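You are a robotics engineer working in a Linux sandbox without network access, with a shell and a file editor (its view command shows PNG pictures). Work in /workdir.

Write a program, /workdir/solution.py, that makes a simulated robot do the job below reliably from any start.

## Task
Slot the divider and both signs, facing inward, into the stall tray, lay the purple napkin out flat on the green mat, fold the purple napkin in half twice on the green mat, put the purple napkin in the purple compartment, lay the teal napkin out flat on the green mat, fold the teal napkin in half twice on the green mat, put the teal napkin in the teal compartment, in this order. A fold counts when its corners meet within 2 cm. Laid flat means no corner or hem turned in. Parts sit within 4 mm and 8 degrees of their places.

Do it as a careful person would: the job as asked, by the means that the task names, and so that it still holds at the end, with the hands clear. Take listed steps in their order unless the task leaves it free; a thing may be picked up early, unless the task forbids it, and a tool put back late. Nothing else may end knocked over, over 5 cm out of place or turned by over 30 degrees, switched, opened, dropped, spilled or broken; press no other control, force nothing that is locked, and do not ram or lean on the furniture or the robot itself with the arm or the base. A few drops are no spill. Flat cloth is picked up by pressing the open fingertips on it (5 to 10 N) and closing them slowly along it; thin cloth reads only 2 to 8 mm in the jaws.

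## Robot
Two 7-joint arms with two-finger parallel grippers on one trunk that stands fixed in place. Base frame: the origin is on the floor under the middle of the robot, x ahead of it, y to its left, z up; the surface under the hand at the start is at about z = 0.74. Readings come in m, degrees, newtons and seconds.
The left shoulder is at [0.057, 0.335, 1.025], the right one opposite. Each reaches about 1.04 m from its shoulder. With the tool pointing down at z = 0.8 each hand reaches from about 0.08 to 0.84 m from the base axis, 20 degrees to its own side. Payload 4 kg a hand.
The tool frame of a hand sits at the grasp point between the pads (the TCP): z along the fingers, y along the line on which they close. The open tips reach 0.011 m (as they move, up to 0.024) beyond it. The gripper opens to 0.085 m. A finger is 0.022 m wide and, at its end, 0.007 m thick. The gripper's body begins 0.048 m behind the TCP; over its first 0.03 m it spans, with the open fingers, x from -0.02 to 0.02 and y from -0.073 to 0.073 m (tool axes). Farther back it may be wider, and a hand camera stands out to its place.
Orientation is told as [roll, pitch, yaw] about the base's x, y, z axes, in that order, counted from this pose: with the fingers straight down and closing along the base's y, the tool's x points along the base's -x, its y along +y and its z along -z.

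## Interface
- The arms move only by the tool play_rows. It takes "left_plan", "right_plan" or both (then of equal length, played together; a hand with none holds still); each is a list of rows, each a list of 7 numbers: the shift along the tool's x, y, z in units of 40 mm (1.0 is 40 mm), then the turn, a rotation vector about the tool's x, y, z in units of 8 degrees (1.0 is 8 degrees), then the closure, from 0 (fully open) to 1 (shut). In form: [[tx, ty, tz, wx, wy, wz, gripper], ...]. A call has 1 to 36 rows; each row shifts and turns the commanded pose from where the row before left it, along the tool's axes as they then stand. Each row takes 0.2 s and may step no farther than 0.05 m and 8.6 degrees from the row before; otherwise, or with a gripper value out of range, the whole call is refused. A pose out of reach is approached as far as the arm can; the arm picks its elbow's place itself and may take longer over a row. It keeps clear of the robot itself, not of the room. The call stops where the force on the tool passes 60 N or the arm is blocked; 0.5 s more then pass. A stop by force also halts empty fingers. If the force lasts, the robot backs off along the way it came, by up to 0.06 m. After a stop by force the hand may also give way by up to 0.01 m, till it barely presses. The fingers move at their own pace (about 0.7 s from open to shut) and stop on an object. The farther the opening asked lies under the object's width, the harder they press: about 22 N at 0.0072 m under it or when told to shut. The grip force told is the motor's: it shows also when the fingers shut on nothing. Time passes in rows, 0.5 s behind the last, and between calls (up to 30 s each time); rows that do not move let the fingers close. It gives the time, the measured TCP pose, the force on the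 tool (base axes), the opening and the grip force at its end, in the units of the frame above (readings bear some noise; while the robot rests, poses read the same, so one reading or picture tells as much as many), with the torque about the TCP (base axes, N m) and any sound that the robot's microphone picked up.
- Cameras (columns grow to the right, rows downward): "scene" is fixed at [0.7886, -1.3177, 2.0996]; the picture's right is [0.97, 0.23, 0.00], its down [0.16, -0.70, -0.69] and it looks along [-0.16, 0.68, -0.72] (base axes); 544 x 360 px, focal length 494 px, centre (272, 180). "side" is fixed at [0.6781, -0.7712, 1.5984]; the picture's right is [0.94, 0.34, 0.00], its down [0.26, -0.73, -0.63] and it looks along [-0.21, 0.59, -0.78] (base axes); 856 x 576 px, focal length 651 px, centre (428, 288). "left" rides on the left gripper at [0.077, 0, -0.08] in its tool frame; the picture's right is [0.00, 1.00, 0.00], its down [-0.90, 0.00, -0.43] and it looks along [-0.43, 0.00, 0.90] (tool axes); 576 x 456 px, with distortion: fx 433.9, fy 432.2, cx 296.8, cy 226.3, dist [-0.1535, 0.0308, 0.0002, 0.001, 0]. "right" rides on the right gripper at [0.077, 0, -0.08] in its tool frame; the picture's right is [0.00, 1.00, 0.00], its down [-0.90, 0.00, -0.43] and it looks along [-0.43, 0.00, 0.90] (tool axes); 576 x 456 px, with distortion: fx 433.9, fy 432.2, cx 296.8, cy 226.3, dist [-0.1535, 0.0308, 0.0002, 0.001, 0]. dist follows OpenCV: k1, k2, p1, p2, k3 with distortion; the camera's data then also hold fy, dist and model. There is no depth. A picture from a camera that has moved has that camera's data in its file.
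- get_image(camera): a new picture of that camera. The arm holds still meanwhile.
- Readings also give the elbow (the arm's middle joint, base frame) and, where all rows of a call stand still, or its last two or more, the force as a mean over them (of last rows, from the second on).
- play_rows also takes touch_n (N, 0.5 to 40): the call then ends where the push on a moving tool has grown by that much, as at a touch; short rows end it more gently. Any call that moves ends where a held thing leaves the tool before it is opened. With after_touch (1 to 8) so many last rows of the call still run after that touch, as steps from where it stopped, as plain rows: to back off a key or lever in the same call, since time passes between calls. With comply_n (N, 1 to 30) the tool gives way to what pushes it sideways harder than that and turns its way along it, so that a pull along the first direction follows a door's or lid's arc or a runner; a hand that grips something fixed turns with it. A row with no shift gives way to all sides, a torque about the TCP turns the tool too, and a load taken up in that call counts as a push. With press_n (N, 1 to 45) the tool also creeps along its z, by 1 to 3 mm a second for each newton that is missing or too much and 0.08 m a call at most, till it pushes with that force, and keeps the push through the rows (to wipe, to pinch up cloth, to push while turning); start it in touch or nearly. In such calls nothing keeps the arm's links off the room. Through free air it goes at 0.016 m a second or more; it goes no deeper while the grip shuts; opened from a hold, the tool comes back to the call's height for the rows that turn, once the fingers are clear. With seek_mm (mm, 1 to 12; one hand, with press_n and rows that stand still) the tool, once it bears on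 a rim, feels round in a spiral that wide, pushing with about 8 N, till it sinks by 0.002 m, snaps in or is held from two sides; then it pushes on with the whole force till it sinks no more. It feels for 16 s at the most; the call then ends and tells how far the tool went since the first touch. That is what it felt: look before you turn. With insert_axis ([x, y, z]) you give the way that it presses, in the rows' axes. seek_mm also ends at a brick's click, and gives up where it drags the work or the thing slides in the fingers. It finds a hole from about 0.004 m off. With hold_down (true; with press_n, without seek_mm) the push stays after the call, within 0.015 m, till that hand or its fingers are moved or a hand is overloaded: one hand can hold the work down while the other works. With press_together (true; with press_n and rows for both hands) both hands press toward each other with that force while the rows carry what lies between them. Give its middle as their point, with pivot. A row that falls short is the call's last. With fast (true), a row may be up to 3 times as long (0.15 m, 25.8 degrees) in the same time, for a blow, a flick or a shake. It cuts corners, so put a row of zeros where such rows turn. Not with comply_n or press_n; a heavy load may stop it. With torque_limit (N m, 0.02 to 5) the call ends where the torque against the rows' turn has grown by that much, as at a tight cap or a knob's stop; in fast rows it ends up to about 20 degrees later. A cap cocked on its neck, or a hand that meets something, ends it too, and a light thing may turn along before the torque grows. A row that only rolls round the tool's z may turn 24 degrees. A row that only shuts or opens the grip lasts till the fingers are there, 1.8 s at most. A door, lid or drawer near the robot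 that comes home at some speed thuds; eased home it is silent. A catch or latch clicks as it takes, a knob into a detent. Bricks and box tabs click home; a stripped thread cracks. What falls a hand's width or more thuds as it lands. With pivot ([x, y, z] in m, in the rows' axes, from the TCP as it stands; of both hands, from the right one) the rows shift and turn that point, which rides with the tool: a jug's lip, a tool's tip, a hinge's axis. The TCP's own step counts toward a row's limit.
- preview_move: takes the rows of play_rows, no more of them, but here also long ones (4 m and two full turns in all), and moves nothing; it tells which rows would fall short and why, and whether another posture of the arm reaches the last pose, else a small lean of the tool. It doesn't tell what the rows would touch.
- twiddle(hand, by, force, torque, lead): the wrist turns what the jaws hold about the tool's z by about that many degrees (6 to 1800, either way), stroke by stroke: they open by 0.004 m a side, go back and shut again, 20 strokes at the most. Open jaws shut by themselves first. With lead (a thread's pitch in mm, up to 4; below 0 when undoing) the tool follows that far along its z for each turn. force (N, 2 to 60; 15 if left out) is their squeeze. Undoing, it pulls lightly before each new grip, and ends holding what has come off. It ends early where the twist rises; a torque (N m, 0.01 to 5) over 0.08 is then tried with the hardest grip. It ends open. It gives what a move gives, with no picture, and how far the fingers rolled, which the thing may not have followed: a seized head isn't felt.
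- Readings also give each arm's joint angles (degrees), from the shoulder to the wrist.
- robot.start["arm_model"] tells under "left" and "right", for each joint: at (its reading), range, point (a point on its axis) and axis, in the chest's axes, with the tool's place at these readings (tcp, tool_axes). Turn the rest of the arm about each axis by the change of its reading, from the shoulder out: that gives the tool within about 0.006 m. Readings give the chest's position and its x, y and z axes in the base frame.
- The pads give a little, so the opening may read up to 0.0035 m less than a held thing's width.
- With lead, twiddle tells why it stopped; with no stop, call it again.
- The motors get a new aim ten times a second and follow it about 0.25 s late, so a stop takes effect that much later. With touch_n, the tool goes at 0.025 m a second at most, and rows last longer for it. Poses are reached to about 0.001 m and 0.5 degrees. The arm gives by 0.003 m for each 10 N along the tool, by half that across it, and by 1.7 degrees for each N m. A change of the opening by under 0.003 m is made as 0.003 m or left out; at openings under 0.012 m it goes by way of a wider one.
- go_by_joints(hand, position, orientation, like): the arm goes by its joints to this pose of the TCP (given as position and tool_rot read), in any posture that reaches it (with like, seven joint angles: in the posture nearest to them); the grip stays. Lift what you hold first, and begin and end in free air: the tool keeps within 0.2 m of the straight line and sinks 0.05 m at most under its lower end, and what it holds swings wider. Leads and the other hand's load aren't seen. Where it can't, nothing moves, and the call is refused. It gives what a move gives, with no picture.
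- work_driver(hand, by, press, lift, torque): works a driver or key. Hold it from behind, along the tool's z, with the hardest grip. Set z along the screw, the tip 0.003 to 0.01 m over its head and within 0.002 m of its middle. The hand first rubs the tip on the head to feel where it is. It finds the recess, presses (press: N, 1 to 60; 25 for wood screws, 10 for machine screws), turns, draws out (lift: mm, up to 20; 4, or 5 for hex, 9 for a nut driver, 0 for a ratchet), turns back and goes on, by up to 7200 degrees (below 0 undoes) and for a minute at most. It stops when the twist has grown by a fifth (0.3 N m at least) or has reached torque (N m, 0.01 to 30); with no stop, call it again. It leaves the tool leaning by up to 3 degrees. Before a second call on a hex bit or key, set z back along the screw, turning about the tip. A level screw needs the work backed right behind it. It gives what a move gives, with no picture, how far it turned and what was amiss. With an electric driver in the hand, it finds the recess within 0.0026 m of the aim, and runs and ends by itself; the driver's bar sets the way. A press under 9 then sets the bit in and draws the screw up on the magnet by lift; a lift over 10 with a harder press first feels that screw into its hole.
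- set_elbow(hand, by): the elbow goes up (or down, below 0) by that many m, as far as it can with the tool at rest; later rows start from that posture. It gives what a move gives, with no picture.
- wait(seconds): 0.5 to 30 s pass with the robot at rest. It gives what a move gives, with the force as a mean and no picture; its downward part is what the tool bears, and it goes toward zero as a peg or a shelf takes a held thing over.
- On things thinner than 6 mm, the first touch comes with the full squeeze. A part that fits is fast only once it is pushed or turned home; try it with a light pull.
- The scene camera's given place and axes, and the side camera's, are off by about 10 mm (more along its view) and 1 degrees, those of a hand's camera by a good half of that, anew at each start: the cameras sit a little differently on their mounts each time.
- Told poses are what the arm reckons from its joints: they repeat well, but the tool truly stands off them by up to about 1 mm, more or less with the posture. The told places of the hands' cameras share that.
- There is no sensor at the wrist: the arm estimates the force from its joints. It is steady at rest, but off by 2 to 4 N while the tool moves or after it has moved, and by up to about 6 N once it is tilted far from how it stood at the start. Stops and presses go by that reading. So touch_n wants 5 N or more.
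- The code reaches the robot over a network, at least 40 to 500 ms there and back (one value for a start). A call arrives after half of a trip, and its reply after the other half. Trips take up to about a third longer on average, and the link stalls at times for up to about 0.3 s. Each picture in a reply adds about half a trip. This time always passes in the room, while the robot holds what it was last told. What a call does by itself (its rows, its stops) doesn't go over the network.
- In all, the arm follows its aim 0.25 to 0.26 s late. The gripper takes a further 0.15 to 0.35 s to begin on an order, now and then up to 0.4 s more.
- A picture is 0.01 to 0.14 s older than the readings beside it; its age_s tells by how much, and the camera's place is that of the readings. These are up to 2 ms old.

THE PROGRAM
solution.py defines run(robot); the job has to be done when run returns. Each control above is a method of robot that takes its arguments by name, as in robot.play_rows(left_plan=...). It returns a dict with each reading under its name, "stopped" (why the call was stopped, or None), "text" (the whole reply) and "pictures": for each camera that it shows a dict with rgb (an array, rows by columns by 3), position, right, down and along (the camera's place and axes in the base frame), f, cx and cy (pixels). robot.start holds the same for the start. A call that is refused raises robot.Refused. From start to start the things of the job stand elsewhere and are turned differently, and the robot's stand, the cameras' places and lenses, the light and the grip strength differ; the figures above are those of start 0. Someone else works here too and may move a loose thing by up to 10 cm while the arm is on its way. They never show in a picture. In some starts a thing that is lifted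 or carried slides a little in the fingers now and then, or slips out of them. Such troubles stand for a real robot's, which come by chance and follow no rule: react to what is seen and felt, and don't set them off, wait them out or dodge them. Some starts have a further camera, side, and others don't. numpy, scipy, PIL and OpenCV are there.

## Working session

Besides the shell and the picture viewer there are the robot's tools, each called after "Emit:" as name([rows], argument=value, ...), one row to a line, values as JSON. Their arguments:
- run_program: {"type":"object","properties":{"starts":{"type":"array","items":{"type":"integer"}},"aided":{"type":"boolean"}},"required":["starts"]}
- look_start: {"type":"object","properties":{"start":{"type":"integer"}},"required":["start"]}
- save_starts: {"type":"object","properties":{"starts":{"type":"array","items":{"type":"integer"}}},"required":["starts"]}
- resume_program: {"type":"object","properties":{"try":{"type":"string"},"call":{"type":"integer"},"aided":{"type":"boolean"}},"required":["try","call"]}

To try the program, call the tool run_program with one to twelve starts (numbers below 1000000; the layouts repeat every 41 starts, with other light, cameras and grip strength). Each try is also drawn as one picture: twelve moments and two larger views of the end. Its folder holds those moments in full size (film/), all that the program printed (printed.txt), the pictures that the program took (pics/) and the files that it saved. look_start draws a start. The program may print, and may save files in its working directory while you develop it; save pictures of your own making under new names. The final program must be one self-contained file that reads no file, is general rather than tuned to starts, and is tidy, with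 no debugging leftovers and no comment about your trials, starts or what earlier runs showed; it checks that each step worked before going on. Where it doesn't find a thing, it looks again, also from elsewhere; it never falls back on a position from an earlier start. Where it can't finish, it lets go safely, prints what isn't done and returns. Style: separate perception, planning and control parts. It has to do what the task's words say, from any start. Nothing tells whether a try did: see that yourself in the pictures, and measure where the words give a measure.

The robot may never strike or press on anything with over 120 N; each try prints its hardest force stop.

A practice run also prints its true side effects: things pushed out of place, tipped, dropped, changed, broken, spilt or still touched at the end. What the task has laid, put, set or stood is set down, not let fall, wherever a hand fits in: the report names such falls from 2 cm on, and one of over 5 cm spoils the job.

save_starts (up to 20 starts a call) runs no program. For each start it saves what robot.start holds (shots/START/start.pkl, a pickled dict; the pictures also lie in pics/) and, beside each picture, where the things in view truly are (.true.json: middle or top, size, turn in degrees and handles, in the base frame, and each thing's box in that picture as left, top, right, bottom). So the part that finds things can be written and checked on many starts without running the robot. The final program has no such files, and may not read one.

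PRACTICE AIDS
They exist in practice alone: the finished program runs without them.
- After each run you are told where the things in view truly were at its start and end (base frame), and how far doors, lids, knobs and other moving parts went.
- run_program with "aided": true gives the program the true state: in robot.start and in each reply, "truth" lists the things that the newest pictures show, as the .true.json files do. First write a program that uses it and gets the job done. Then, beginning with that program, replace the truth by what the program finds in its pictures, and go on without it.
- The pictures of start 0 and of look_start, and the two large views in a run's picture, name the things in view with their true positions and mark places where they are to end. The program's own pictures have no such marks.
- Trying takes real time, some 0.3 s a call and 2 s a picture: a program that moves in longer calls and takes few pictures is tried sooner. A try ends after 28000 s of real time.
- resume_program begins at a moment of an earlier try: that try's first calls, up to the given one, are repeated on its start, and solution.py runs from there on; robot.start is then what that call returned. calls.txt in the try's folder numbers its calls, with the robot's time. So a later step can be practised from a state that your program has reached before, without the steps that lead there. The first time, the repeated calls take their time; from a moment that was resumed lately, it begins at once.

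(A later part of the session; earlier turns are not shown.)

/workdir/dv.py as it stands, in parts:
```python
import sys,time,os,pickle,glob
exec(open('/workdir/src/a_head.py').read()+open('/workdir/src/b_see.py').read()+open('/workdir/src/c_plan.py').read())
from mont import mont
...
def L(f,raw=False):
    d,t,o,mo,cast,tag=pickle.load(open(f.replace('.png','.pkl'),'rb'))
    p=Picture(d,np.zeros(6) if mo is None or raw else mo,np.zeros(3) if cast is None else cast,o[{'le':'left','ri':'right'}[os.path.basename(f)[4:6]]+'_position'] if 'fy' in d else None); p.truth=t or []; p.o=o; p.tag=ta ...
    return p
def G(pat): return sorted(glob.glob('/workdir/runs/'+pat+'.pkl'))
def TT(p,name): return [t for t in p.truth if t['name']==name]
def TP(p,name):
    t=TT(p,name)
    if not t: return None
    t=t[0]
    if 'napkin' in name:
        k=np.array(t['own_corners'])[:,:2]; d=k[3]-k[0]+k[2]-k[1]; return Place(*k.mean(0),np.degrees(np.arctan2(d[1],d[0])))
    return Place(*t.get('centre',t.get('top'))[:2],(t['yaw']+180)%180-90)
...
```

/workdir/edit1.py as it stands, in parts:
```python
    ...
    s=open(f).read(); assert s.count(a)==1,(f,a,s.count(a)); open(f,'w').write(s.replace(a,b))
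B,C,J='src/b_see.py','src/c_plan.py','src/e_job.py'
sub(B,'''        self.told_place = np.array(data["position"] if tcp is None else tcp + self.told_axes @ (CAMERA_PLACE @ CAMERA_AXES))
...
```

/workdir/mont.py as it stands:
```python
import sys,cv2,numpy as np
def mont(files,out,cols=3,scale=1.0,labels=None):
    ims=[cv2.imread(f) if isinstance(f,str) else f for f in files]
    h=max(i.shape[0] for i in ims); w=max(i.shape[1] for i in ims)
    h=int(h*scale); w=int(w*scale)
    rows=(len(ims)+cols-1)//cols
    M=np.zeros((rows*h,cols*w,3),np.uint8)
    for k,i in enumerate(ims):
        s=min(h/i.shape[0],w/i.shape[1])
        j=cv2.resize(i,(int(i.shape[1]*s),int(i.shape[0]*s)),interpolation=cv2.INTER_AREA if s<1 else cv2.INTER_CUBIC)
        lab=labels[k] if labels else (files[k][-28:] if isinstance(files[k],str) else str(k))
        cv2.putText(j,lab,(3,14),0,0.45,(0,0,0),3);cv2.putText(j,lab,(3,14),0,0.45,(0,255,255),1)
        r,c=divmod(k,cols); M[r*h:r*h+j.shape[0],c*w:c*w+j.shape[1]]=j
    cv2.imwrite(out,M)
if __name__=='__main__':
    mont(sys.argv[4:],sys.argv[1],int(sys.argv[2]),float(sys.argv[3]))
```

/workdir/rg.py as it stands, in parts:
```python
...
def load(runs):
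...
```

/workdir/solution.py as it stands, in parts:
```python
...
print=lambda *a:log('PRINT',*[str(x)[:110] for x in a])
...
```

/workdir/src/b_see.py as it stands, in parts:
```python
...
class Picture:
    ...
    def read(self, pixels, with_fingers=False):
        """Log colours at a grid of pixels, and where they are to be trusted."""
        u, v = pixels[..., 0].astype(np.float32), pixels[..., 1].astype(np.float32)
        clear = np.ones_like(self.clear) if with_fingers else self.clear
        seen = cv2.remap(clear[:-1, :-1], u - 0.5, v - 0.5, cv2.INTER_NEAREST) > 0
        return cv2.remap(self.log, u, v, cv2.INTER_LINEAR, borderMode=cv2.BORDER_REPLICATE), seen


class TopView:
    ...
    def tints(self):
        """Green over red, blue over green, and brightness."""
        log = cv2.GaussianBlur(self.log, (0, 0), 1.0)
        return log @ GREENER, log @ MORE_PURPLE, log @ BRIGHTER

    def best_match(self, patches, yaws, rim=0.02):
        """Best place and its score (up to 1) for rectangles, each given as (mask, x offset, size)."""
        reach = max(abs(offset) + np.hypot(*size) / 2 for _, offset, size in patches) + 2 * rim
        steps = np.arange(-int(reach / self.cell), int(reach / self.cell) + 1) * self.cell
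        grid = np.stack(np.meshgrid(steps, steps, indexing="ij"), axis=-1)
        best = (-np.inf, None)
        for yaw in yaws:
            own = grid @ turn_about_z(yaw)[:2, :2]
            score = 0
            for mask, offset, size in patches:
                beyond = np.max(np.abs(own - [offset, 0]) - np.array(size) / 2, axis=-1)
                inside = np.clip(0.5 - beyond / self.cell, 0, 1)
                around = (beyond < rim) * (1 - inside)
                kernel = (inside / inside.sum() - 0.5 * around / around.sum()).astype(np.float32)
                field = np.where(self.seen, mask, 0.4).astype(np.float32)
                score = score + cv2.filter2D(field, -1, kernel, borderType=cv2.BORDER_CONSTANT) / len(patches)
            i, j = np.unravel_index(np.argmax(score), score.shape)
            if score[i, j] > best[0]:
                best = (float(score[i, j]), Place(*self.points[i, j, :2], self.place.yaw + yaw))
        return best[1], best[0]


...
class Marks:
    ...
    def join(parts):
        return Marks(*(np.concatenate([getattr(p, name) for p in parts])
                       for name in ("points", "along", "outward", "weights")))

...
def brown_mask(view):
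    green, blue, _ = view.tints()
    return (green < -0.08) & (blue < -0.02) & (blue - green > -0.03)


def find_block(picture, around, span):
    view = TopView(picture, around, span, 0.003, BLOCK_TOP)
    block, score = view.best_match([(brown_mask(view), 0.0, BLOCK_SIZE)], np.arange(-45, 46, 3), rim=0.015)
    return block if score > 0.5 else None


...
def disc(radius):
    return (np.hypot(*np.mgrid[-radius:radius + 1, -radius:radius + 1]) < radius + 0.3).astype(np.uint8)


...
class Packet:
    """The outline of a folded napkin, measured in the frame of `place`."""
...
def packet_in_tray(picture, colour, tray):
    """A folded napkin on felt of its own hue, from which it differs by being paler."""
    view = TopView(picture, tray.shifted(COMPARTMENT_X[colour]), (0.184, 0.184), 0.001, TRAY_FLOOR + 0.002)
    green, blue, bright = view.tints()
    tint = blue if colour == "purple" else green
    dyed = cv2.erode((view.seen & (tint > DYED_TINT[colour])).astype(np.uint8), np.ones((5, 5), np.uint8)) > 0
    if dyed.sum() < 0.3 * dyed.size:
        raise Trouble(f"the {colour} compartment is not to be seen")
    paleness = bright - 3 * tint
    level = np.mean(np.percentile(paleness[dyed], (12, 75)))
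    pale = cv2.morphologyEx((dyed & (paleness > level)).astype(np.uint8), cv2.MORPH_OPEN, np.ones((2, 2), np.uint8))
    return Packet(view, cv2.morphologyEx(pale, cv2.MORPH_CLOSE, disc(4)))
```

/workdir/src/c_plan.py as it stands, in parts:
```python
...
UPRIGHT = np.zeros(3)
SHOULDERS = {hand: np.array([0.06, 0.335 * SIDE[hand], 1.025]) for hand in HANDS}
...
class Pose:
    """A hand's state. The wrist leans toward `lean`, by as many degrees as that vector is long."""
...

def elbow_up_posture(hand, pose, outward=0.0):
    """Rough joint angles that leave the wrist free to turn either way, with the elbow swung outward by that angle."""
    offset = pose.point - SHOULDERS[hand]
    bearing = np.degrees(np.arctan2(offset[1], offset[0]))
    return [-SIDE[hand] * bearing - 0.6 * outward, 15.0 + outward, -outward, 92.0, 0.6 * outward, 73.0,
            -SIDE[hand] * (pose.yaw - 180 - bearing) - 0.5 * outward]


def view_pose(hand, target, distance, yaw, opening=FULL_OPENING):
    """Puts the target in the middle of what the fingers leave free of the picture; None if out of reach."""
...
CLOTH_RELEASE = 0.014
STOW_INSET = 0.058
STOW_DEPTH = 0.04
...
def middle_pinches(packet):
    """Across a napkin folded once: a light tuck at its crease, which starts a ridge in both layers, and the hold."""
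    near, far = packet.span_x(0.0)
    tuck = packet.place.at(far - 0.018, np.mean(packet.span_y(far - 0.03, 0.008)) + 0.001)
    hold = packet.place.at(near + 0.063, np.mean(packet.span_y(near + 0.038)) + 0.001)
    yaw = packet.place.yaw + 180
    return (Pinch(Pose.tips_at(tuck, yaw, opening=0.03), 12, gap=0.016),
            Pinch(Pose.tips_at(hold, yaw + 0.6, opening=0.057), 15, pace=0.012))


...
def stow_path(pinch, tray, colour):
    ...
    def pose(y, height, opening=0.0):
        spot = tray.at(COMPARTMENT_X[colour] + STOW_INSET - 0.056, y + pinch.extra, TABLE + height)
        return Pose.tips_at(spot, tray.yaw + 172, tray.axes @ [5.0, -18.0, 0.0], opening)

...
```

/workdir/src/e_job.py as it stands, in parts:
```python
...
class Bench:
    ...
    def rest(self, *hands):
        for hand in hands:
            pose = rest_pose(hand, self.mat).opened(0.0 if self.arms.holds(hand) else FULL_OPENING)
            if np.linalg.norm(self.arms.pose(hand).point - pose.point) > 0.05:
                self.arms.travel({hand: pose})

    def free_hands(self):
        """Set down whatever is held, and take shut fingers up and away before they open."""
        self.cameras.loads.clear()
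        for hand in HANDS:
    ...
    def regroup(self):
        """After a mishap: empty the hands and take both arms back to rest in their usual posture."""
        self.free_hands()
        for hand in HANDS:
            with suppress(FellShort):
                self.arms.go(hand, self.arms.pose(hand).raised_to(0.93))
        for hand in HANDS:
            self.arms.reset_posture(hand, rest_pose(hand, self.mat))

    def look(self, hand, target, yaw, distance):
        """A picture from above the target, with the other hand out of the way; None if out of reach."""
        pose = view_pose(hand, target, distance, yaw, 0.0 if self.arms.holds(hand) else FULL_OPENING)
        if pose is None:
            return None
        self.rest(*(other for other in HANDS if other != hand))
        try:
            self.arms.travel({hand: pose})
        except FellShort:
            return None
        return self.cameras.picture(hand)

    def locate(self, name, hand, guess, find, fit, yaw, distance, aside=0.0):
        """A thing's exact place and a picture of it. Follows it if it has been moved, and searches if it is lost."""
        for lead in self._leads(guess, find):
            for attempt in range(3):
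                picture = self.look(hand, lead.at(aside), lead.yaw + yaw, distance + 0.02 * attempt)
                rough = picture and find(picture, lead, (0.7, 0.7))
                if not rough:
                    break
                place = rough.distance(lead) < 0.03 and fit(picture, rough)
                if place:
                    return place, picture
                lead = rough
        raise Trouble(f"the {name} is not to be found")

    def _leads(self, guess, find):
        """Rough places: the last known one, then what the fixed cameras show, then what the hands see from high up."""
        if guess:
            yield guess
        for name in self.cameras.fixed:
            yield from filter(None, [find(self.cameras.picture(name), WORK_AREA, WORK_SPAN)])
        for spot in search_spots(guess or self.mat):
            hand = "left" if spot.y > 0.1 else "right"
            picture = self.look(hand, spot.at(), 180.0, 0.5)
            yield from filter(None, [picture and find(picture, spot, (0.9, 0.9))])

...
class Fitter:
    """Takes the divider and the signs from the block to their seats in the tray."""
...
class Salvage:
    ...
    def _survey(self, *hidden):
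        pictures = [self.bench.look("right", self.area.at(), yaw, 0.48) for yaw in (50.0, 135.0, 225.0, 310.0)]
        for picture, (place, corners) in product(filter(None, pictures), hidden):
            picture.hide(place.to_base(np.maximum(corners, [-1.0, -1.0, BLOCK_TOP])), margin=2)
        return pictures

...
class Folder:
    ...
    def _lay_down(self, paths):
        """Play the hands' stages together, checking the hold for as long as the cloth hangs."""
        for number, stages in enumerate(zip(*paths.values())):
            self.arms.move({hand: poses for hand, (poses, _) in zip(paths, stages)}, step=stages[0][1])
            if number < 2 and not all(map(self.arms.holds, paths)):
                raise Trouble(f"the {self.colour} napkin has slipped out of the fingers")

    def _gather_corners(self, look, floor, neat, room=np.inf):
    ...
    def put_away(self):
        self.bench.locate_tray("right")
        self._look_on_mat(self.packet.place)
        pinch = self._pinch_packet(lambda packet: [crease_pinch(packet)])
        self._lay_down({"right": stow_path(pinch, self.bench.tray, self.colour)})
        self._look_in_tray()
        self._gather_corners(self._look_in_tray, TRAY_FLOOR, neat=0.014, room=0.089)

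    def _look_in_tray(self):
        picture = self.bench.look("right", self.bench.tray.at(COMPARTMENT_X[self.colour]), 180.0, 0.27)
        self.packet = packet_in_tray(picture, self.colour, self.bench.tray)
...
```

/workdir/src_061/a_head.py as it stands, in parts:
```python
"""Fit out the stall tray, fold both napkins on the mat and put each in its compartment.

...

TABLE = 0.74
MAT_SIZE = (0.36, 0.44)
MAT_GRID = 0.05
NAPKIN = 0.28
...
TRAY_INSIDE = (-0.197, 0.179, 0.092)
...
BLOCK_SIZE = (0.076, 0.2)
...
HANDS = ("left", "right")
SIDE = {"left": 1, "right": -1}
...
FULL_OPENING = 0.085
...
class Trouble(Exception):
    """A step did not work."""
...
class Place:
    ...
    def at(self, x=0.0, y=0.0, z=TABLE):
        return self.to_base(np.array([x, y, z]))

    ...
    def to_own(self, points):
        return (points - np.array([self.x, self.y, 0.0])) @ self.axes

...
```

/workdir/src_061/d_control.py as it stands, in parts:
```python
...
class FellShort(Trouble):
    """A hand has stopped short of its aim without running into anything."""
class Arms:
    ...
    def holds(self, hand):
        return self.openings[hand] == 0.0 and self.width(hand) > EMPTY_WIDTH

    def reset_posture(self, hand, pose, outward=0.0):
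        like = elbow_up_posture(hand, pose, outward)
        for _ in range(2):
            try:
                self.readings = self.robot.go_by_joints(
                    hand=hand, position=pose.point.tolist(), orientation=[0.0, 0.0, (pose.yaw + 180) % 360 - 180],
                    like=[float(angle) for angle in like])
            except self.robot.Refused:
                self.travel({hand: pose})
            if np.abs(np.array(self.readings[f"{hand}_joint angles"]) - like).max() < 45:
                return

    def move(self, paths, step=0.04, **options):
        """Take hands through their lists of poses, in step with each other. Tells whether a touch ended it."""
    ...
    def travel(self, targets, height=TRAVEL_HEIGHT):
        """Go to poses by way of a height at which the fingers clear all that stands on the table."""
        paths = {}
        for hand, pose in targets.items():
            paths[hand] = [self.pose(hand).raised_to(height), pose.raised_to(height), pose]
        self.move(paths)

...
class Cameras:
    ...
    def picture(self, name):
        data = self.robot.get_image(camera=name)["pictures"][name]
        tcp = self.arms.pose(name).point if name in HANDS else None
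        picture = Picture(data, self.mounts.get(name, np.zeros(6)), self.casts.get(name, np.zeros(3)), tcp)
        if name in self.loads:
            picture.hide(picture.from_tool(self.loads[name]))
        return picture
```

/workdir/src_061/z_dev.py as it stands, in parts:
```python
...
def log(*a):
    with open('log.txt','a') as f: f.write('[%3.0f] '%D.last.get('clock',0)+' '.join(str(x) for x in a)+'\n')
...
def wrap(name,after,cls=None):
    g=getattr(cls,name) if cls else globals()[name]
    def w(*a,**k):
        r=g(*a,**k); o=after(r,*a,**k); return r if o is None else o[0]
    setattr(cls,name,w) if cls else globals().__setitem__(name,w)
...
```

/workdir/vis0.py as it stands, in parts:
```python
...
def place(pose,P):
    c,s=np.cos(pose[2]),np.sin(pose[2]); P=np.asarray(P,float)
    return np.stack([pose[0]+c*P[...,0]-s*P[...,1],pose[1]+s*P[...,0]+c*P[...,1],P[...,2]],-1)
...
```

```bash
cd /workdir && cat > edit2.py <<'E'
def sub(f,a,b):
    s=open(f).read(); assert s.count(a)==1,(f,a,s.count(a)); open(f,'w').write(s.replace(a,b))
A,B,C,D,J='src/a_head.py','src/b_see.py','src/c_plan.py','src/d_control.py','src/e_job.py'
sub(A,'TABLE = 0.74\n','TABLE = 0.74\nTABLE_NEAR_X = 0.24\n')
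sub(B,'''        """Best place and its score (up to 1) for rectangles, each given as (mask, x offset, size)."""''','''        """Best place on the table and its score (up to 1) for rectangles, each given as (mask, x offset, size)."""''')
sub(B,'''            score = 0
            for mask''','''            score = np.where(self.points[..., 0] < TABLE_NEAR_X, -2.0, 0.0)
            for mask''')
sub(B,'''    block, score = view.best_match([(brown_mask(view), 0.0, BLOCK_SIZE)], np.arange(-45, 46, 3), rim=0.015)
''','''    bright = view.tints()[2]
    dark = bright < np.percentile(bright[view.seen], 70) - 0.25
    block, score = view.best_match([(brown_mask(view) & dark, 0.0, BLOCK_SIZE)], np.arange(-45, 46, 3), rim=0.015)
''')
sub(C,'STOW_INSET = 0.058','STOW_INSET = 0.055')
sub(C,'far - 0.018, np.mean','far - 0.021, np.mean')
sub(C,'near + 0.063, np.mean','near + 0.062, np.mean')
sub(C,'''tray.yaw + 172, tray.axes @ [5.0, -18.0, 0.0], opening)''','''tray.yaw + 166, tray.axes @ [3.0, -10.0, 0.0], opening)''')
sub(C,'''def elbow_up_posture(hand, pose, outward=0.0):
    """Rough joint angles that leave the wrist free to turn either way, with the elbow swung outward by that angle."""
    offset = pose.point - SHOULDERS[hand]
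    bearing = np.degrees(np.arctan2(offset[1], offset[0]))
    return [-SIDE[hand] * bearing - 0.6 * outward, 15.0 + outward, -outward, 92.0, 0.6 * outward, 73.0,
            -SIDE[hand] * (pose.yaw - 180 - bearing) - 0.5 * outward]
''','''def elbow_up_posture(hand, pose):
    """Rough joint angles for an upright pose, far from the ends of the shoulder's and the wrist's joints."""
    offset = pose.point - SHOULDERS[hand]
    bearing = float(np.degrees(np.arctan2(offset[1], offset[0])))
    return [-SIDE[hand] * bearing, 15.0, 0.0, 92.0, 0.0, 73.0, -SIDE[hand] * (pose.yaw - 180 - bearing)]
''')
sub(D,'''    def reset_posture(self, hand, pose, outward=0.0):
        like = elbow_up_posture(hand, pose, outward)
        for _ in range(2):
            try:
                self.readings = self.robot.go_by_joints(
                    hand=hand, position=pose.point.tolist(), orientation=[0.0, 0.0, (pose.yaw + 180) % 360 - 180],
                    like=[float(angle) for angle in like])
            except self.robot.Refused:
                self.travel({hand: pose})
            if np.abs(np.array(self.readings[f"{hand}_joint angles"]) - like).max() < 45:
                return
''','''    def has_elbow_up(self, hand, pose):
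        return np.abs(np.array(self.readings[f"{hand}_joint angles"]) - elbow_up_posture(hand, pose)).max() < 45

    def reset_posture(self, hand, pose):
        """Go to an upright pose by the joints, which unwinds an arm that has come round to the ends of them."""
        for _ in range(2):
            try:
                self.readings = self.robot.go_by_joints(
                    hand=hand, position=pose.point.tolist(), orientation=[0.0, 0.0, (pose.yaw + 180) % 360 - 180],
                    like=elbow_up_posture(hand, pose))
            except self.robot.Refused:
                self.travel({hand: pose})
            if self.has_elbow_up(hand, pose):
                return
''')
sub(J,'''            if np.linalg.norm(self.arms.pose(hand).point - pose.point) > 0.05:
                self.arms.travel({hand: pose})
''','''            if np.linalg.norm(self.arms.pose(hand).point - pose.point) > 0.05:
                with suppress(FellShort):
                    self.arms.travel({hand: pose})
                if not self.arms.has_elbow_up(hand, pose):
                    self.arms.reset_posture(hand, pose)
''')
sub(J,'''        """A picture from above the target, with the other hand out of the way; None if out of reach."""
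        pose = view_pose(hand, target, distance, yaw, 0.0 if self.arms.holds(hand) else FULL_OPENING)
        if pose is None:
            return None
        self.rest(*(other for other in HANDS if other != hand))
        try:
            self.arms.travel({hand: pose})
        except FellShort:
            return None
        return self.cameras.picture(hand)
''','''        """A picture from above the target, with the other hand out of the way."""
        pose = view_pose(hand, target, distance, yaw, 0.0 if self.arms.holds(hand) else FULL_OPENING)
        if pose is None:
            raise FellShort(f"the {hand} hand does not reach far enough to look")
        self.rest(*(other for other in HANDS if other != hand))
        try:
            self.arms.travel({hand: pose})
        except FellShort:
            self.rest(hand)
            self.arms.travel({hand: pose})
        return self.cameras.picture(hand)

    def try_look(self, hand, target, yaw, distance):
        """As `look`, but None if the hand does not get there."""
        try:
            return self.look(hand, target, yaw, distance)
        except FellShort:
            return None
''')
sub(J,'picture = self.look(hand, lead.at(aside)','picture = self.try_look(hand, lead.at(aside)')
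sub(J,'picture = self.look(hand, spot.at(), 180.0, 0.5)','picture = self.try_look(hand, spot.at(), 180.0, 0.5)')
sub(J,'pictures = [self.bench.look("right", self.area.at()','pictures = [self.bench.try_look("right", self.area.at()')
sub(J,'''            self.arms.move({hand: poses for hand, (poses, _) in zip(paths, stages)}, step=stages[0][1])
            if number < 2 and not all(map(self.arms.holds, paths)):
                raise Trouble(f"the {self.colour} napkin has slipped out of the fingers")
''','''            with suppress(FellShort):
                self.arms.move({hand: poses for hand, (poses, _) in zip(paths, stages)}, step=stages[0][1])
            if number < 2 and not all(map(self.arms.holds, paths)):
                raise Trouble(f"the {self.colour} napkin has slipped out of the fingers")
''')
E
python edit2.py && grep -n "outward" src/d_control.py src/e_job.py; ./build.sh; python - <<'E'
import glob,pickle,numpy as np
exec(open('/workdir/solution.py').read())
np.set_printoptions(suppress=True,precision=0,linewidth=200)
# joint deviation from the usual posture whenever a hand is at rest
for h in HANDS:
    D=[]
    for f in sorted(glob.glob('/workdir/runs/063_*/*.pkl'))[::3]:
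        o=pickle.load(open(f,'rb'))[2]; p=np.array(o[h+'_position'])
        if abs(p[0]-0.36)<0.01 and abs(p[2]-1.05)<0.01 and abs(p[1])>0.45 and int(f.split('/')[-1][:3])>25:
            D.append(np.array(o[h+'_joint angles'])-elbow_up_posture(h,Pose(p,270. if h=='left' else 180.,UPRIGHT,0)))
    D=np.array(D); print(h,len(D)); print(np.percentile(D,(0,10,50,90,100),axis=0),(np.abs(D).max(1)>45).mean())
E
```

```text
left 211
[[-19. -12. -19.   9.  -3.   1.  -1.]
 [-17. -12. -18.   9.  -2.   1.  -0.]
 [-15. -11. -15.  10.   1.   1.   0.]
 [ 25. -11.  28.  11.   1.   1.   3.]
 [ 38. -10.  42.  12.   2.   2.   5.]] 0.0
right 52
[[-131.  -55. -102.   -2.  -39.    1.  -26.]
 [-126.  -47.  -90.    0.  -32.    1.  -17.]
 [ -48.   -8.  -57.    6.    0.    3.    1.]
 [   6.    3.    8.    8.   17.   14.   43.]
 [  15.    9.   17.    8.   24.   21.   49.]] 0.5769230769230769
```

```bash
cd /workdir && sed -i 's/STOW_INSET - 0.056/STOW_INSET - 0.06/' src/c_plan.py && python - <<'E'
from dv import *
fs=[]
for s,c in((105,'purple'),(111,'purple'),(107,'teal'),(109,'teal'),(113,'purple'),(103,'purple'),(106,'teal'),(109,'purple')):
    fs.append([f for f in G('063_start%d/*look_in_tray'%s) if L(f).tag.startswith(c)][0].replace('.pkl','.png'))
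os.system('python mont.py m.png 4 0.6 '+' '.join(fs))
Y_=[]
for f in G('063*/*look_in_tray')+G('051*/*look_in_tray')+G('057*/*look_in_tray'):
    p=L(f); c=p.tag.split()[0]; T=TP(p,'stall tray')
    if T is None: continue
    P=packet_in_tray(p,c,T); o=P.place.to_own(P.view.points[P.mask])[:,:2]; t=TT(p,c+' napkin')[0]; k=P.place.to_own(np.array(t['own_corners']))
    Y_.append((round(o[:,1].max()*1000),round(k[:,1].max()*1000),f[14:25]))
print(sorted(Y_)[-14:],len(Y_))
E
```

```text
[(82, 85, '057_start83'), (83, 79, '057_start83'), (83, 83, '057_start90'), (86, 92, '057_start82'), (87, 92, '057_start90'), (89, 90, '057_start90'), (92, 91, '057_start82'), (92, 92, '051_start72'), (92, 92, '057_start82'), (92, 92, '057_start82'), (92, 92, '057_start89'), (92, 92, '057_start89'), (92, 92, '057_start89'), (92, 98, '057_start89')] 124
```

View /workdir/m.png

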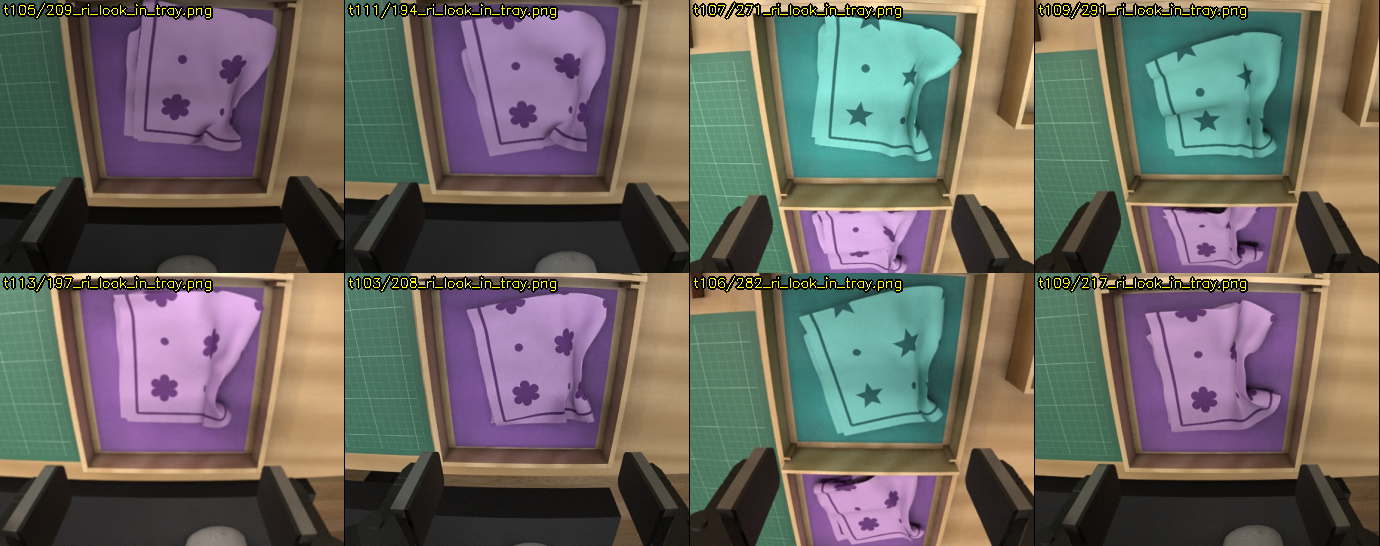

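```bash
cd /workdir && cat > edit3.py <<'E'
def sub(f,a,b):
    s=open(f).read(); assert s.count(a)==1,(f,a,s.count(a)); open(f,'w').write(s.replace(a,b))
A,B,C,D,J='src/a_head.py','src/b_see.py','src/c_plan.py','src/d_control.py','src/e_job.py'
sub(C,'STOW_INSET - 0.06,','STOW_INSET - 0.062,')
sub(B,'''    return Packet(view, cv2.morphologyEx(pale, cv2.MORPH_CLOSE, disc(4)))
''','''    return Packet(view, cv2.morphologyEx(pale, cv2.MORPH_CLOSE, disc(4)))


def rides_up_wall(packet):
    """Whether a napkin in the tray still reaches to the wall over which it has come in."""
    return bool(packet.mask[:, packet.view.ys > TRAY_INSIDE[2] - 0.0015].any())
''')
sub(J,'''neat=0.014, room=0.089)
''','''neat=0.014, room=0.089)
        if rides_up_wall(self.packet):
            raise Trouble(f"the {self.colour} napkin does not lie wholly inside its compartment")
''')
E
python edit3.py && cat > v50.py <<'E'
HELP=False
def variant(robot):
    f=Fitter.fit
    def fit(s,p):
        D.tag=p.name; f(s,p)
    Fitter.fit=fit
    wrap('reset_posture',lambda r,s,h,p:log('   reset',h,[int(j) for j in D.last[h+'_joint angles']],s.has_elbow_up(h,p)),Arms)
    wrap('_lay_down',lambda r,s,p:log('   joints',[int(j) for j in D.last['right_joint angles']]),Folder)
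E
cat vc.py v50.py > var.py && ./build.sh dev
```

```text
(no output)
```

Emit:
run_program(starts=[114,115,116,117,118,119,120,121,122,123,124,125], aided=true)

```text
start 114: the program ran to its end; ended at 561 s after 274 calls; force stops 0; side effects: none; picture: runs/064_start114/film.png
truly, at the start (base frame, m): plywood divider middle [0.662, -0.095, 0.767], turned -90.0 degrees; stall sign middle [0.618, -0.047, 0.776], turned -90.0 degrees; stall sign middle [0.618, -0.143, 0.776], turned -90.0 degrees; purple napkin middle [0.37, 0.29, 0.74], its own corners [[0.23, 0.43, 0.74], [0.23, 0.15, 0.74], [0.51, 0.15, 0.74], [0.51, 0.43, 0.74]], 100% lying open; green mat top [0.4, -0.035, 0.74], turned -90.0 degrees; purple compartment top [0.33, -0.37, 0.745], turned -90.0 degrees; teal napkin middle [0.67, 0.29, 0.74], its own corners [[0.53, 0.43, 0.74], [0.53, 0.15, 0.74], [0.81, 0.15, 0.74], [0.81, 0.43, 0.74]], 100% lying open; teal compartment top [0.521, -0.37, 0.745], turned -90.0 degrees; stall tray middle [0.435, -0.37, 0.757], turned -90.0 degrees
truly, at the end (base frame, m): plywood divider middle [0.426, -0.37, 0.767], turned -90.0 degrees; stall sign middle [0.629, -0.322, 0.79], turned -90.0 degrees; stall sign middle [0.629, -0.418, 0.79], turned -90.0 degrees; purple napkin middle [0.337, -0.386, 0.749], its own corners [[0.276, -0.323, 0.746], [0.272, -0.326, 0.745], [0.275, -0.319, 0.746], [0.279, -0.322, 0.746]], 21% lying open; green mat top [0.4, -0.035, 0.74], turned -90.0 degrees; purple compartment top [0.33, -0.369, 0.745], turned -90.0 degrees; teal napkin middle [0.528, -0.39, 0.749], its own corners [[0.475, -0.323, 0.747], [0.465, -0.328, 0.745], [0.463, -0.325, 0.746], [0.469, -0.328, 0.746]], 21% lying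 open; teal compartment top [0.521, -0.37, 0.745], turned -90.0 degrees; stall tray middle [0.435, -0.369, 0.757], turned -90.0 degrees
truly, parts that move: brown carton back bottom flap turns from 90 (shut) to 0 (open) degrees: 0 at the start, 0 to 0 on the way, 0 at the end

start 115: the program ran to its end; ended at 551 s after 280 calls; force stops 0; side effects: none; picture: runs/064_start115/film.png
truly, at the start (base frame, m): plywood divider middle [0.662, -0.095, 0.767], turned -90.0 degrees; stall sign middle [0.618, -0.047, 0.776], turned -90.0 degrees; stall sign middle [0.618, -0.143, 0.776], turned -90.0 degrees; purple napkin middle [0.37, 0.29, 0.74], its own corners [[0.23, 0.43, 0.74], [0.23, 0.15, 0.74], [0.51, 0.15, 0.74], [0.51, 0.43, 0.74]], 100% lying open; green mat top [0.4, -0.035, 0.74], turned -90.0 degrees; purple compartment top [0.331, -0.37, 0.745], turned -90.0 degrees; teal napkin middle [0.67, 0.29, 0.74], its own corners [[0.53, 0.43, 0.74], [0.53, 0.15, 0.74], [0.81, 0.15, 0.74], [0.81, 0.43, 0.74]], 100% lying open; teal compartment top [0.522, -0.37, 0.745], turned -90.0 degrees; stall tray middle [0.435, -0.37, 0.757], turned -90.0 degrees; sign block middle [0.64, -0.095, 0.75], turned -90.0 degrees
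truly, at the end (base frame, m): plywood divider middle [0.425, -0.368, 0.767], turned -90.0 degrees; stall sign middle [0.628, -0.319, 0.79], turned -90.0 degrees; stall sign middle [0.628, -0.415, 0.79], turned -90.0 degrees; purple napkin middle [0.339, -0.382, 0.749], its own corners [[0.276, -0.32, 0.747], [0.272, -0.323, 0.745], [0.273, -0.317, 0.746], [0.283, -0.316, 0.746]], 22% lying open; green mat top [0.4, -0.035, 0.74], turned -90.0 degrees; purple compartment top [0.329, -0.367, 0.745], turned -90.0 degrees; teal napkin middle [0.522, -0.374, 0.75], its own corners [[0.456, -0.32, 0.751], [0.463, -0.323, 0.745], [0.456, -0.311, 0.745], [0.47, -0.309, 0.747]], 22% lying open; teal compartment top [0.52, -0.367, 0.745], turned -90.0 degrees; stall tray middle [0.434, -0.367, 0.757], turned -90.0 degrees

start 116: the program ran to its end; ended at 528 s after 278 calls; force stops 0; side effects: none; picture: runs/064_start116/film.png
truly, at the start (base frame, m): plywood divider middle [0.662, -0.095, 0.767], turned -90.0 degrees; stall sign middle [0.618, -0.047, 0.776], turned -90.0 degrees; stall sign middle [0.618, -0.143, 0.776], turned -90.0 degrees; purple napkin middle [0.37, 0.29, 0.74], its own corners [[0.23, 0.43, 0.74], [0.23, 0.15, 0.74], [0.51, 0.15, 0.74], [0.51, 0.43, 0.74]], 100% lying open; green mat top [0.4, -0.035, 0.74], turned -90.0 degrees; purple compartment top [0.33, -0.37, 0.745], turned -90.0 degrees; teal napkin middle [0.67, 0.29, 0.74], its own corners [[0.53, 0.43, 0.74], [0.53, 0.15, 0.74], [0.81, 0.15, 0.74], [0.81, 0.43, 0.74]], 100% lying open; teal compartment top [0.521, -0.37, 0.745], turned -90.0 degrees; sign block middle [0.64, -0.095, 0.75], turned -90.0 degrees; stall tray middle [0.435, -0.37,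 0.757], turned -90.0 degrees
truly, at the end (base frame, m): plywood divider middle [0.425, -0.367, 0.767], turned -90.0 degrees; stall sign middle [0.629, -0.319, 0.79], turned -90.0 degrees; stall sign middle [0.628, -0.416, 0.79], turned -90.0 degrees; purple napkin middle [0.336, -0.384, 0.751], its own corners [[0.271, -0.334, 0.745], [0.273, -0.334, 0.745], [0.272, -0.329, 0.751], [0.275, -0.333, 0.751]], 19% lying open; green mat top [0.4, -0.035, 0.74], turned -90.0 degrees; purple compartment top [0.33, -0.366, 0.745], turned -90.0 degrees; teal napkin middle [0.526, -0.381, 0.751], its own corners [[0.467, -0.317, 0.746], [0.474, -0.315, 0.745], [0.468, -0.312, 0.746], [0.47, -0.316, 0.746]], 21% lying open; teal compartment top [0.521, -0.367, 0.745], turned -90.0 degrees; stall tray middle [0.434, -0.366, 0.757], turned -90.0 degrees

start 117: the program ran to its end; ended at 566 s after 270 calls; force stops 0; side effects: none; picture: runs/064_start117/film.png
truly, at the start (base frame, m): plywood divider middle [0.662, -0.095, 0.767], turned -90.0 degrees; stall sign middle [0.618, -0.047, 0.776], turned -90.0 degrees; stall sign middle [0.618, -0.143, 0.776], turned -90.0 degrees; purple napkin middle [0.37, 0.29, 0.74], its own corners [[0.23, 0.43, 0.74], [0.23, 0.15, 0.74], [0.51, 0.15, 0.74], [0.51, 0.43, 0.74]], 100% lying open; green mat top [0.4, -0.035, 0.74], turned -90.0 degrees; purple compartment top [0.33, -0.37, 0.745], turned -90.0 degrees; teal napkin middle [0.67, 0.29, 0.74], its own corners [[0.53, 0.43, 0.74], [0.53, 0.15, 0.74], [0.81, 0.15, 0.74], [0.81, 0.43, 0.74]], 100% lying open; teal compartment top [0.521, -0.37, 0.745], turned -90.0 degrees; sign block middle [0.64, -0.095, 0.75], turned -90.0 degrees;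 stall tray middle [0.435, -0.37, 0.757], turned -90.0 degrees
truly, at the end (base frame, m): plywood divider middle [0.426, -0.369, 0.767], turned -90.0 degrees; stall sign middle [0.629, -0.321, 0.79], turned -90.0 degrees; stall sign middle [0.628, -0.417, 0.79], turned -90.0 degrees; purple napkin middle [0.337, -0.384, 0.749], its own corners [[0.278, -0.322, 0.747], [0.273, -0.321, 0.745], [0.271, -0.317, 0.746], [0.283, -0.319, 0.746]], 22% lying open; green mat top [0.4, -0.035, 0.74], turned -90.0 degrees; purple compartment top [0.33, -0.368, 0.745], turned -90.0 degrees; teal napkin middle [0.526, -0.386, 0.75], its own corners [[0.467, -0.323, 0.747], [0.462, -0.326, 0.745], [0.463, -0.316, 0.745], [0.466, -0.324, 0.746]], 21% lying open; teal compartment top [0.521, -0.369, 0.745], turned -90.0 degrees; stall tray middle [0.435, -0.369, 0.757], turned -90.0 degrees

start 118: the program ran to its end; ended at 594 s after 305 calls; force stops 0; side effects: none; picture: runs/064_start118/film.png
truly, at the start (base frame, m): plywood divider middle [0.662, -0.095, 0.767], turned -90.0 degrees; stall sign middle [0.618, -0.047, 0.776], turned -90.0 degrees; stall sign middle [0.618, -0.143, 0.776], turned -90.0 degrees; purple napkin middle [0.37, 0.29, 0.74], its own corners [[0.23, 0.43, 0.74], [0.23, 0.15, 0.74], [0.51, 0.15, 0.74], [0.51, 0.43, 0.74]], 100% lying open; green mat top [0.4, -0.035, 0.74], turned -90.0 degrees; purple compartment top [0.331, -0.37, 0.745], turned -90.0 degrees; teal napkin middle [0.67, 0.29, 0.74], its own corners [[0.53, 0.43, 0.74], [0.53, 0.15, 0.74], [0.81, 0.15, 0.74], [0.81, 0.43, 0.74]], 100% lying open; teal compartment top [0.522, -0.37, 0.745], turned -90.0 degrees; stall tray middle [0.435, -0.37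, 0.757], turned -90.0 degrees; sign block middle [0.64, -0.095, 0.75], turned -90.0 degrees
truly, at the end (base frame, m): plywood divider middle [0.424, -0.367, 0.767], turned -90.0 degrees; stall sign middle [0.627, -0.318, 0.79], turned -90.0 degrees; stall sign middle [0.627, -0.415, 0.79], turned -90.0 degrees; purple napkin middle [0.335, -0.383, 0.75], its own corners [[0.278, -0.323, 0.748], [0.281, -0.323, 0.745], [0.277, -0.312, 0.753], [0.278, -0.325, 0.746]], 21% lying open; green mat top [0.4, -0.035, 0.74], turned -90.0 degrees; purple compartment top [0.329, -0.367, 0.745], turned -90.0 degrees; teal napkin middle [0.525, -0.378, 0.751], its own corners [[0.46, -0.325, 0.753], [0.47, -0.33, 0.745], [0.466, -0.321, 0.747], [0.463, -0.326, 0.747]], 18% lying open; teal compartment top [0.52, -0.367, 0.745], turned -90.0 degrees; stall tray middle [0.433, -0.367, 0.757], turned -90.0 degrees

start 119: the program ran to its end; ended at 555 s after 299 calls; force stops 0; side effects: none; picture: runs/064_start119/film.png
truly, at the start (base frame, m): plywood divider middle [0.662, -0.095, 0.767], turned -90.0 degrees; stall sign middle [0.618, -0.047, 0.776], turned -90.0 degrees; stall sign middle [0.618, -0.143, 0.776], turned -90.0 degrees; purple napkin middle [0.37, 0.29, 0.74], its own corners [[0.23, 0.43, 0.74], [0.23, 0.15, 0.74], [0.51, 0.15, 0.74], [0.51, 0.43, 0.74]], 100% lying open; green mat top [0.4, -0.035, 0.74], turned -90.0 degrees; purple compartment top [0.331, -0.37, 0.745], turned -90.0 degrees; teal napkin middle [0.67, 0.29, 0.74], its own corners [[0.53, 0.43, 0.74], [0.53, 0.15, 0.74], [0.81, 0.15, 0.74], [0.81, 0.43, 0.74]], 100% lying open; teal compartment top [0.522, -0.37, 0.745], turned -90.0 degrees; stall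 tray middle [0.435, -0.37, 0.757], turned -90.0 degrees; sign block middle [0.64, -0.095, 0.75], turned -90.0 degrees
truly, at the end (base frame, m): plywood divider middle [0.426, -0.369, 0.767], turned -90.0 degrees; stall sign middle [0.629, -0.321, 0.79], turned -90.0 degrees; stall sign middle [0.629, -0.417, 0.79], turned -90.0 degrees; purple napkin middle [0.337, -0.383, 0.751], its own corners [[0.276, -0.32, 0.754], [0.281, -0.324, 0.745], [0.279, -0.318, 0.75], [0.28, -0.327, 0.746]], 21% lying open; green mat top [0.4, -0.035, 0.74], turned -90.0 degrees; purple compartment top [0.33, -0.369, 0.745], turned -90.0 degrees; teal napkin middle [0.527, -0.384, 0.75], its own corners [[0.462, -0.33, 0.746], [0.468, -0.329, 0.747], [0.465, -0.328, 0.754], [0.465, -0.329, 0.748]], 20% lying open; teal compartment top [0.521, -0.369, 0.745], turned -90.0 degrees; stall tray middle [0.435, -0.369, 0.757], turned -90.0 degrees

start 120: the program ran to its end; ended at 691 s after 295 calls; force stops 0; side effects: none; picture: runs/064_start120/film.png
truly, at the start (base frame, m): plywood divider middle [0.662, -0.095, 0.767], turned -90.0 degrees; stall sign middle [0.618, -0.047, 0.776], turned -90.0 degrees; stall sign middle [0.618, -0.143, 0.776], turned -90.0 degrees; purple napkin middle [0.37, 0.29, 0.74], its own corners [[0.23, 0.43, 0.74], [0.23, 0.15, 0.74], [0.51, 0.15, 0.74], [0.51, 0.43, 0.74]], 100% lying open; green mat top [0.4, -0.035, 0.74], turned -90.0 degrees; purple compartment top [0.331, -0.37, 0.745], turned -90.0 degrees; teal napkin middle [0.67, 0.29, 0.74], its own corners [[0.53, 0.43, 0.74], [0.53, 0.15, 0.74], [0.81, 0.15, 0.74], [0.81, 0.43, 0.74]], 100% lying open; teal compartment top [0.522, -0.37, 0.745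], turned -90.0 degrees; sign block middle [0.64, -0.095, 0.75], turned -90.0 degrees; stall tray middle [0.435, -0.37, 0.757], turned -90.0 degrees
truly, at the end (base frame, m): plywood divider middle [0.426, -0.368, 0.767], turned -90.0 degrees; stall sign middle [0.628, -0.32, 0.79], turned -90.0 degrees; purple napkin middle [0.334, -0.377, 0.752], its own corners [[0.272, -0.328, 0.752], [0.28, -0.329, 0.745], [0.271, -0.321, 0.753], [0.28, -0.322, 0.747]], 19% lying open; green mat top [0.4, -0.035, 0.74], turned -90.0 degrees; purple compartment top [0.33, -0.368, 0.745], turned -90.0 degrees; teal napkin middle [0.525, -0.378, 0.751], its own corners [[0.46, -0.319, 0.746], [0.466, -0.322, 0.745], [0.461, -0.315, 0.746], [0.468, -0.318, 0.746]], 20% lying open; teal compartment top [0.521, -0.368, 0.745], turned -90.0 degrees; stall tray middle [0.435, -0.368, 0.757], turned -90.0 degrees

start 121: the program ran to its end; ended at 578 s after 304 calls; force stops 0; side effects: none; picture: runs/064_start121/film.png
truly, at the start (base frame, m): plywood divider middle [0.662, -0.095, 0.767], turned -90.0 degrees; stall sign middle [0.618, -0.047, 0.776], turned -90.0 degrees; stall sign middle [0.618, -0.143, 0.776], turned -90.0 degrees; purple napkin middle [0.37, 0.29, 0.74], its own corners [[0.23, 0.43, 0.74], [0.23, 0.15, 0.74], [0.51, 0.15, 0.74], [0.51, 0.43, 0.74]], 100% lying open; green mat top [0.4, -0.035, 0.74], turned -90.0 degrees; purple compartment top [0.331, -0.37, 0.745], turned -90.0 degrees; teal napkin middle [0.67, 0.29, 0.74], its own corners [[0.53, 0.43, 0.74], [0.53, 0.15, 0.74], [0.81, 0.15, 0.74], [0.81, 0.43, 0.74]], 100% lying open; teal compartment top [0.522, -0.37, 0.745], turned -90.0 degrees; stall tray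 middle [0.435, -0.37, 0.757], turned -90.0 degrees; sign block middle [0.64, -0.095, 0.75], turned -90.0 degrees
truly, at the end (base frame, m): plywood divider middle [0.426, -0.369, 0.767], turned -90.0 degrees; stall sign middle [0.628, -0.321, 0.79], turned -90.0 degrees; stall sign middle [0.628, -0.417, 0.79], turned -90.0 degrees; purple napkin middle [0.337, -0.381, 0.752], its own corners [[0.283, -0.322, 0.751], [0.29, -0.325, 0.745], [0.281, -0.318, 0.752], [0.282, -0.327, 0.749]], 20% lying open; green mat top [0.4, -0.035, 0.74], turned -90.0 degrees; purple compartment top [0.33, -0.369, 0.745], turned -90.0 degrees; teal napkin middle [0.526, -0.383, 0.752], its own corners [[0.461, -0.329, 0.757], [0.469, -0.331, 0.745], [0.465, -0.319, 0.751], [0.473, -0.327, 0.755]], 20% lying open; teal compartment top [0.521, -0.369, 0.745], turned -90.0 degrees; stall tray middle [0.435, -0.369, 0.757], turned -90.0 degrees

start 122: the program ran to its end; ended at 248 s after 148 calls; force stops 0; side effects: none; picture: runs/064_start122/film.png
truly, at the start (base frame, m): plywood divider middle [0.662, -0.095, 0.767], turned -90.0 degrees; stall sign middle [0.618, -0.047, 0.776], turned -90.0 degrees; stall sign middle [0.618, -0.143, 0.776], turned -90.0 degrees; purple napkin middle [0.37, 0.29, 0.74], its own corners [[0.23, 0.43, 0.74], [0.23, 0.15, 0.74], [0.51, 0.15, 0.74], [0.51, 0.43, 0.74]], 100% lying open; green mat top [0.4, -0.035, 0.74], turned -90.0 degrees; purple compartment top [0.331, -0.37, 0.745], turned -90.0 degrees; teal napkin middle [0.67, 0.29, 0.74], its own corners [[0.53, 0.43, 0.74], [0.53, 0.15, 0.74], [0.81, 0.15, 0.74], [0.81, 0.43, 0.74]], 100% lying open; teal compartment top [0.522, -0.37, 0.745],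 turned -90.0 degrees; sign block middle [0.64, -0.095, 0.75], turned -90.0 degrees; stall tray middle [0.435, -0.37, 0.757], turned -90.0 degrees
truly, at the end (base frame, m): plywood divider middle [0.449, -0.335, 0.765], turned -97.0 degrees; stall sign middle [0.618, -0.047, 0.776], turned -90.0 degrees; stall sign middle [0.618, -0.143, 0.776], turned -90.0 degrees; purple napkin middle [0.37, 0.29, 0.74], its own corners [[0.23, 0.43, 0.74], [0.23, 0.15, 0.74], [0.51, 0.15, 0.74], [0.51, 0.43, 0.74]], 100% lying open; green mat top [0.4, -0.035, 0.74], turned -90.0 degrees; purple compartment top [0.331, -0.37, 0.745], turned -90.0 degrees; teal napkin middle [0.67, 0.29, 0.74], its own corners [[0.53, 0.43, 0.74], [0.53, 0.15, 0.74], [0.81, 0.15, 0.74], [0.81, 0.43, 0.74]], 100% lying open; teal compartment top [0.522, -0.37, 0.745], turned -90.0 degrees; stall tray middle [0.435, -0.37, 0.757], turned -90.0 degrees

start 123: the program ran to its end; ended at 594 s after 306 calls; force stops 0; side effects: none; picture: runs/064_start123/film.png
truly, at the start (base frame, m): plywood divider middle [0.717, -0.116, 0.767], turned -87.0 degrees; stall sign middle [0.671, -0.07, 0.776], turned -87.0 degrees; stall sign middle [0.675, -0.166, 0.776], turned -87.0 degrees; purple napkin middle [0.42, 0.29, 0.74], its own corners [[0.28, 0.43, 0.74], [0.28, 0.15, 0.74], [0.56, 0.15, 0.74], [0.56, 0.43, 0.74]], 100% lying open; green mat top [0.45, -0.035, 0.74], turned -90.0 degrees; purple compartment top [0.38, -0.37, 0.745], turned -90.0 degrees; teal napkin middle [0.72, 0.29, 0.74], its own corners [[0.58, 0.43, 0.74], [0.58, 0.15, 0.74], [0.86, 0.15, 0.74], [0.86, 0.43, 0.74]], 100% lying open; teal compartment top [0.571, -0.37, 0.745], turned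 -90.0 degrees; stall tray middle [0.485, -0.37, 0.757], turned -90.0 degrees; sign block middle [0.695, -0.117, 0.75], turned -87.0 degrees
truly, at the end (base frame, m): plywood divider middle [0.476, -0.368, 0.767], turned -90.0 degrees; stall sign middle [0.679, -0.321, 0.79], turned -90.0 degrees; stall sign middle [0.678, -0.417, 0.79], turned -90.0 degrees; purple napkin middle [0.383, -0.372, 0.752], its own corners [[0.334, -0.309, 0.75], [0.337, -0.322, 0.746], [0.333, -0.317, 0.75], [0.338, -0.315, 0.747]], 17% lying open; green mat top [0.45, -0.035, 0.74], turned -90.0 degrees; purple compartment top [0.38, -0.367, 0.745], turned -90.0 degrees; teal napkin middle [0.573, -0.371, 0.753], its own corners [[0.517, -0.318, 0.758], [0.531, -0.325, 0.745], [0.519, -0.318, 0.757], [0.529, -0.317, 0.751]], 16% lying open; teal compartment top [0.571, -0.368, 0.745], turned -90.0 degrees; stall tray middle [0.485, -0.368, 0.757], turned -90.0 degrees

start 124: the program ran to its end; ended at 596 s after 268 calls; force stops 0; side effects: none; picture: runs/064_start124/film.png
truly, at the start (base frame, m): plywood divider middle [0.662, -0.141, 0.767], turned -115.0 degrees; stall sign middle [0.643, -0.079, 0.776], turned -115.0 degrees; stall sign middle [0.602, -0.166, 0.776], turned -115.0 degrees; purple napkin middle [0.37, 0.29, 0.74], its own corners [[0.23, 0.43, 0.74], [0.23, 0.15, 0.74], [0.51, 0.15, 0.74], [0.51, 0.43, 0.74]], 100% lying open; green mat top [0.4, -0.035, 0.74], turned -90.0 degrees; purple compartment top [0.33, -0.37, 0.745], turned -90.0 degrees; teal napkin middle [0.67, 0.29, 0.74], its own corners [[0.53, 0.43, 0.74], [0.53, 0.15, 0.74], [0.81, 0.15, 0.74], [0.81, 0.43, 0.74]], 100% lying open; teal compartment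 top [0.521, -0.37, 0.745], turned -90.0 degrees; stall tray middle [0.435, -0.37, 0.757], turned -90.0 degrees; sign block middle [0.642, -0.132, 0.75], turned -115.0 degrees
truly, at the end (base frame, m): plywood divider middle [0.425, -0.368, 0.767], turned -90.0 degrees; stall sign middle [0.628, -0.32, 0.79], turned -90.0 degrees; stall sign middle [0.628, -0.416, 0.79], turned -90.0 degrees; purple napkin middle [0.337, -0.383, 0.751], its own corners [[0.279, -0.319, 0.746], [0.271, -0.33, 0.745], [0.277, -0.319, 0.745], [0.282, -0.319, 0.746]], 21% lying open; green mat top [0.4, -0.035, 0.74], turned -90.0 degrees; purple compartment top [0.33, -0.368, 0.745], turned -90.0 degrees; teal napkin middle [0.526, -0.384, 0.75], its own corners [[0.466, -0.32, 0.747], [0.465, -0.319, 0.745], [0.464, -0.313, 0.746], [0.476, -0.315, 0.746]], 22% lying open; teal compartment top [0.521, -0.368, 0.745], turned -90.0 degrees; stall tray middle [0.434, -0.368, 0.757], turned -90.0 degrees

start 125: the program ran to its end; ended at 537 s after 276 calls; force stops 0; side effects: none; picture: runs/064_start125/film.png
truly, at the start (base frame, m): plywood divider middle [0.657, -0.111, 0.767], turned -81.0 degrees; stall sign middle [0.606, -0.07, 0.776], turned -81.0 degrees; stall sign middle [0.62, -0.165, 0.776], turned -81.0 degrees; purple napkin middle [0.37, 0.29, 0.74], its own corners [[0.23, 0.43, 0.74], [0.23, 0.15, 0.74], [0.51, 0.15, 0.74], [0.51, 0.43, 0.74]], 100% lying open; green mat top [0.4, -0.035, 0.74], turned -90.0 degrees; purple compartment top [0.331, -0.37, 0.745], turned -90.0 degrees; teal napkin middle [0.67, 0.29, 0.74], its own corners [[0.53, 0.43, 0.74], [0.53, 0.15, 0.74], [0.81, 0.15, 0.74], [0.81, 0.43, 0.74]], 100%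 lying open; teal compartment top [0.522, -0.37, 0.745], turned -90.0 degrees; sign block middle [0.635, -0.115, 0.75], turned -81.0 degrees; stall tray middle [0.435, -0.37, 0.757], turned -90.0 degrees
truly, at the end (base frame, m): plywood divider middle [0.426, -0.369, 0.767], turned -90.0 degrees; stall sign middle [0.629, -0.321, 0.79], turned -90.0 degrees; stall sign middle [0.629, -0.417, 0.79], turned -90.0 degrees; purple napkin middle [0.336, -0.385, 0.752], its own corners [[0.277, -0.322, 0.747], [0.28, -0.323, 0.745], [0.28, -0.315, 0.745], [0.286, -0.317, 0.746]], 21% lying open; green mat top [0.4, -0.035, 0.74], turned -90.0 degrees; purple compartment top [0.33, -0.369, 0.745], turned -90.0 degrees; teal napkin middle [0.527, -0.382, 0.75], its own corners [[0.469, -0.321, 0.75], [0.466, -0.324, 0.746], [0.467, -0.314, 0.753], [0.469, -0.324, 0.749]], 22% lying open; teal compartment top [0.521, -0.369, 0.745], turned -90.0 degrees; stall tray middle [0.435, -0.369, 0.757], turned -90.0 degrees
```

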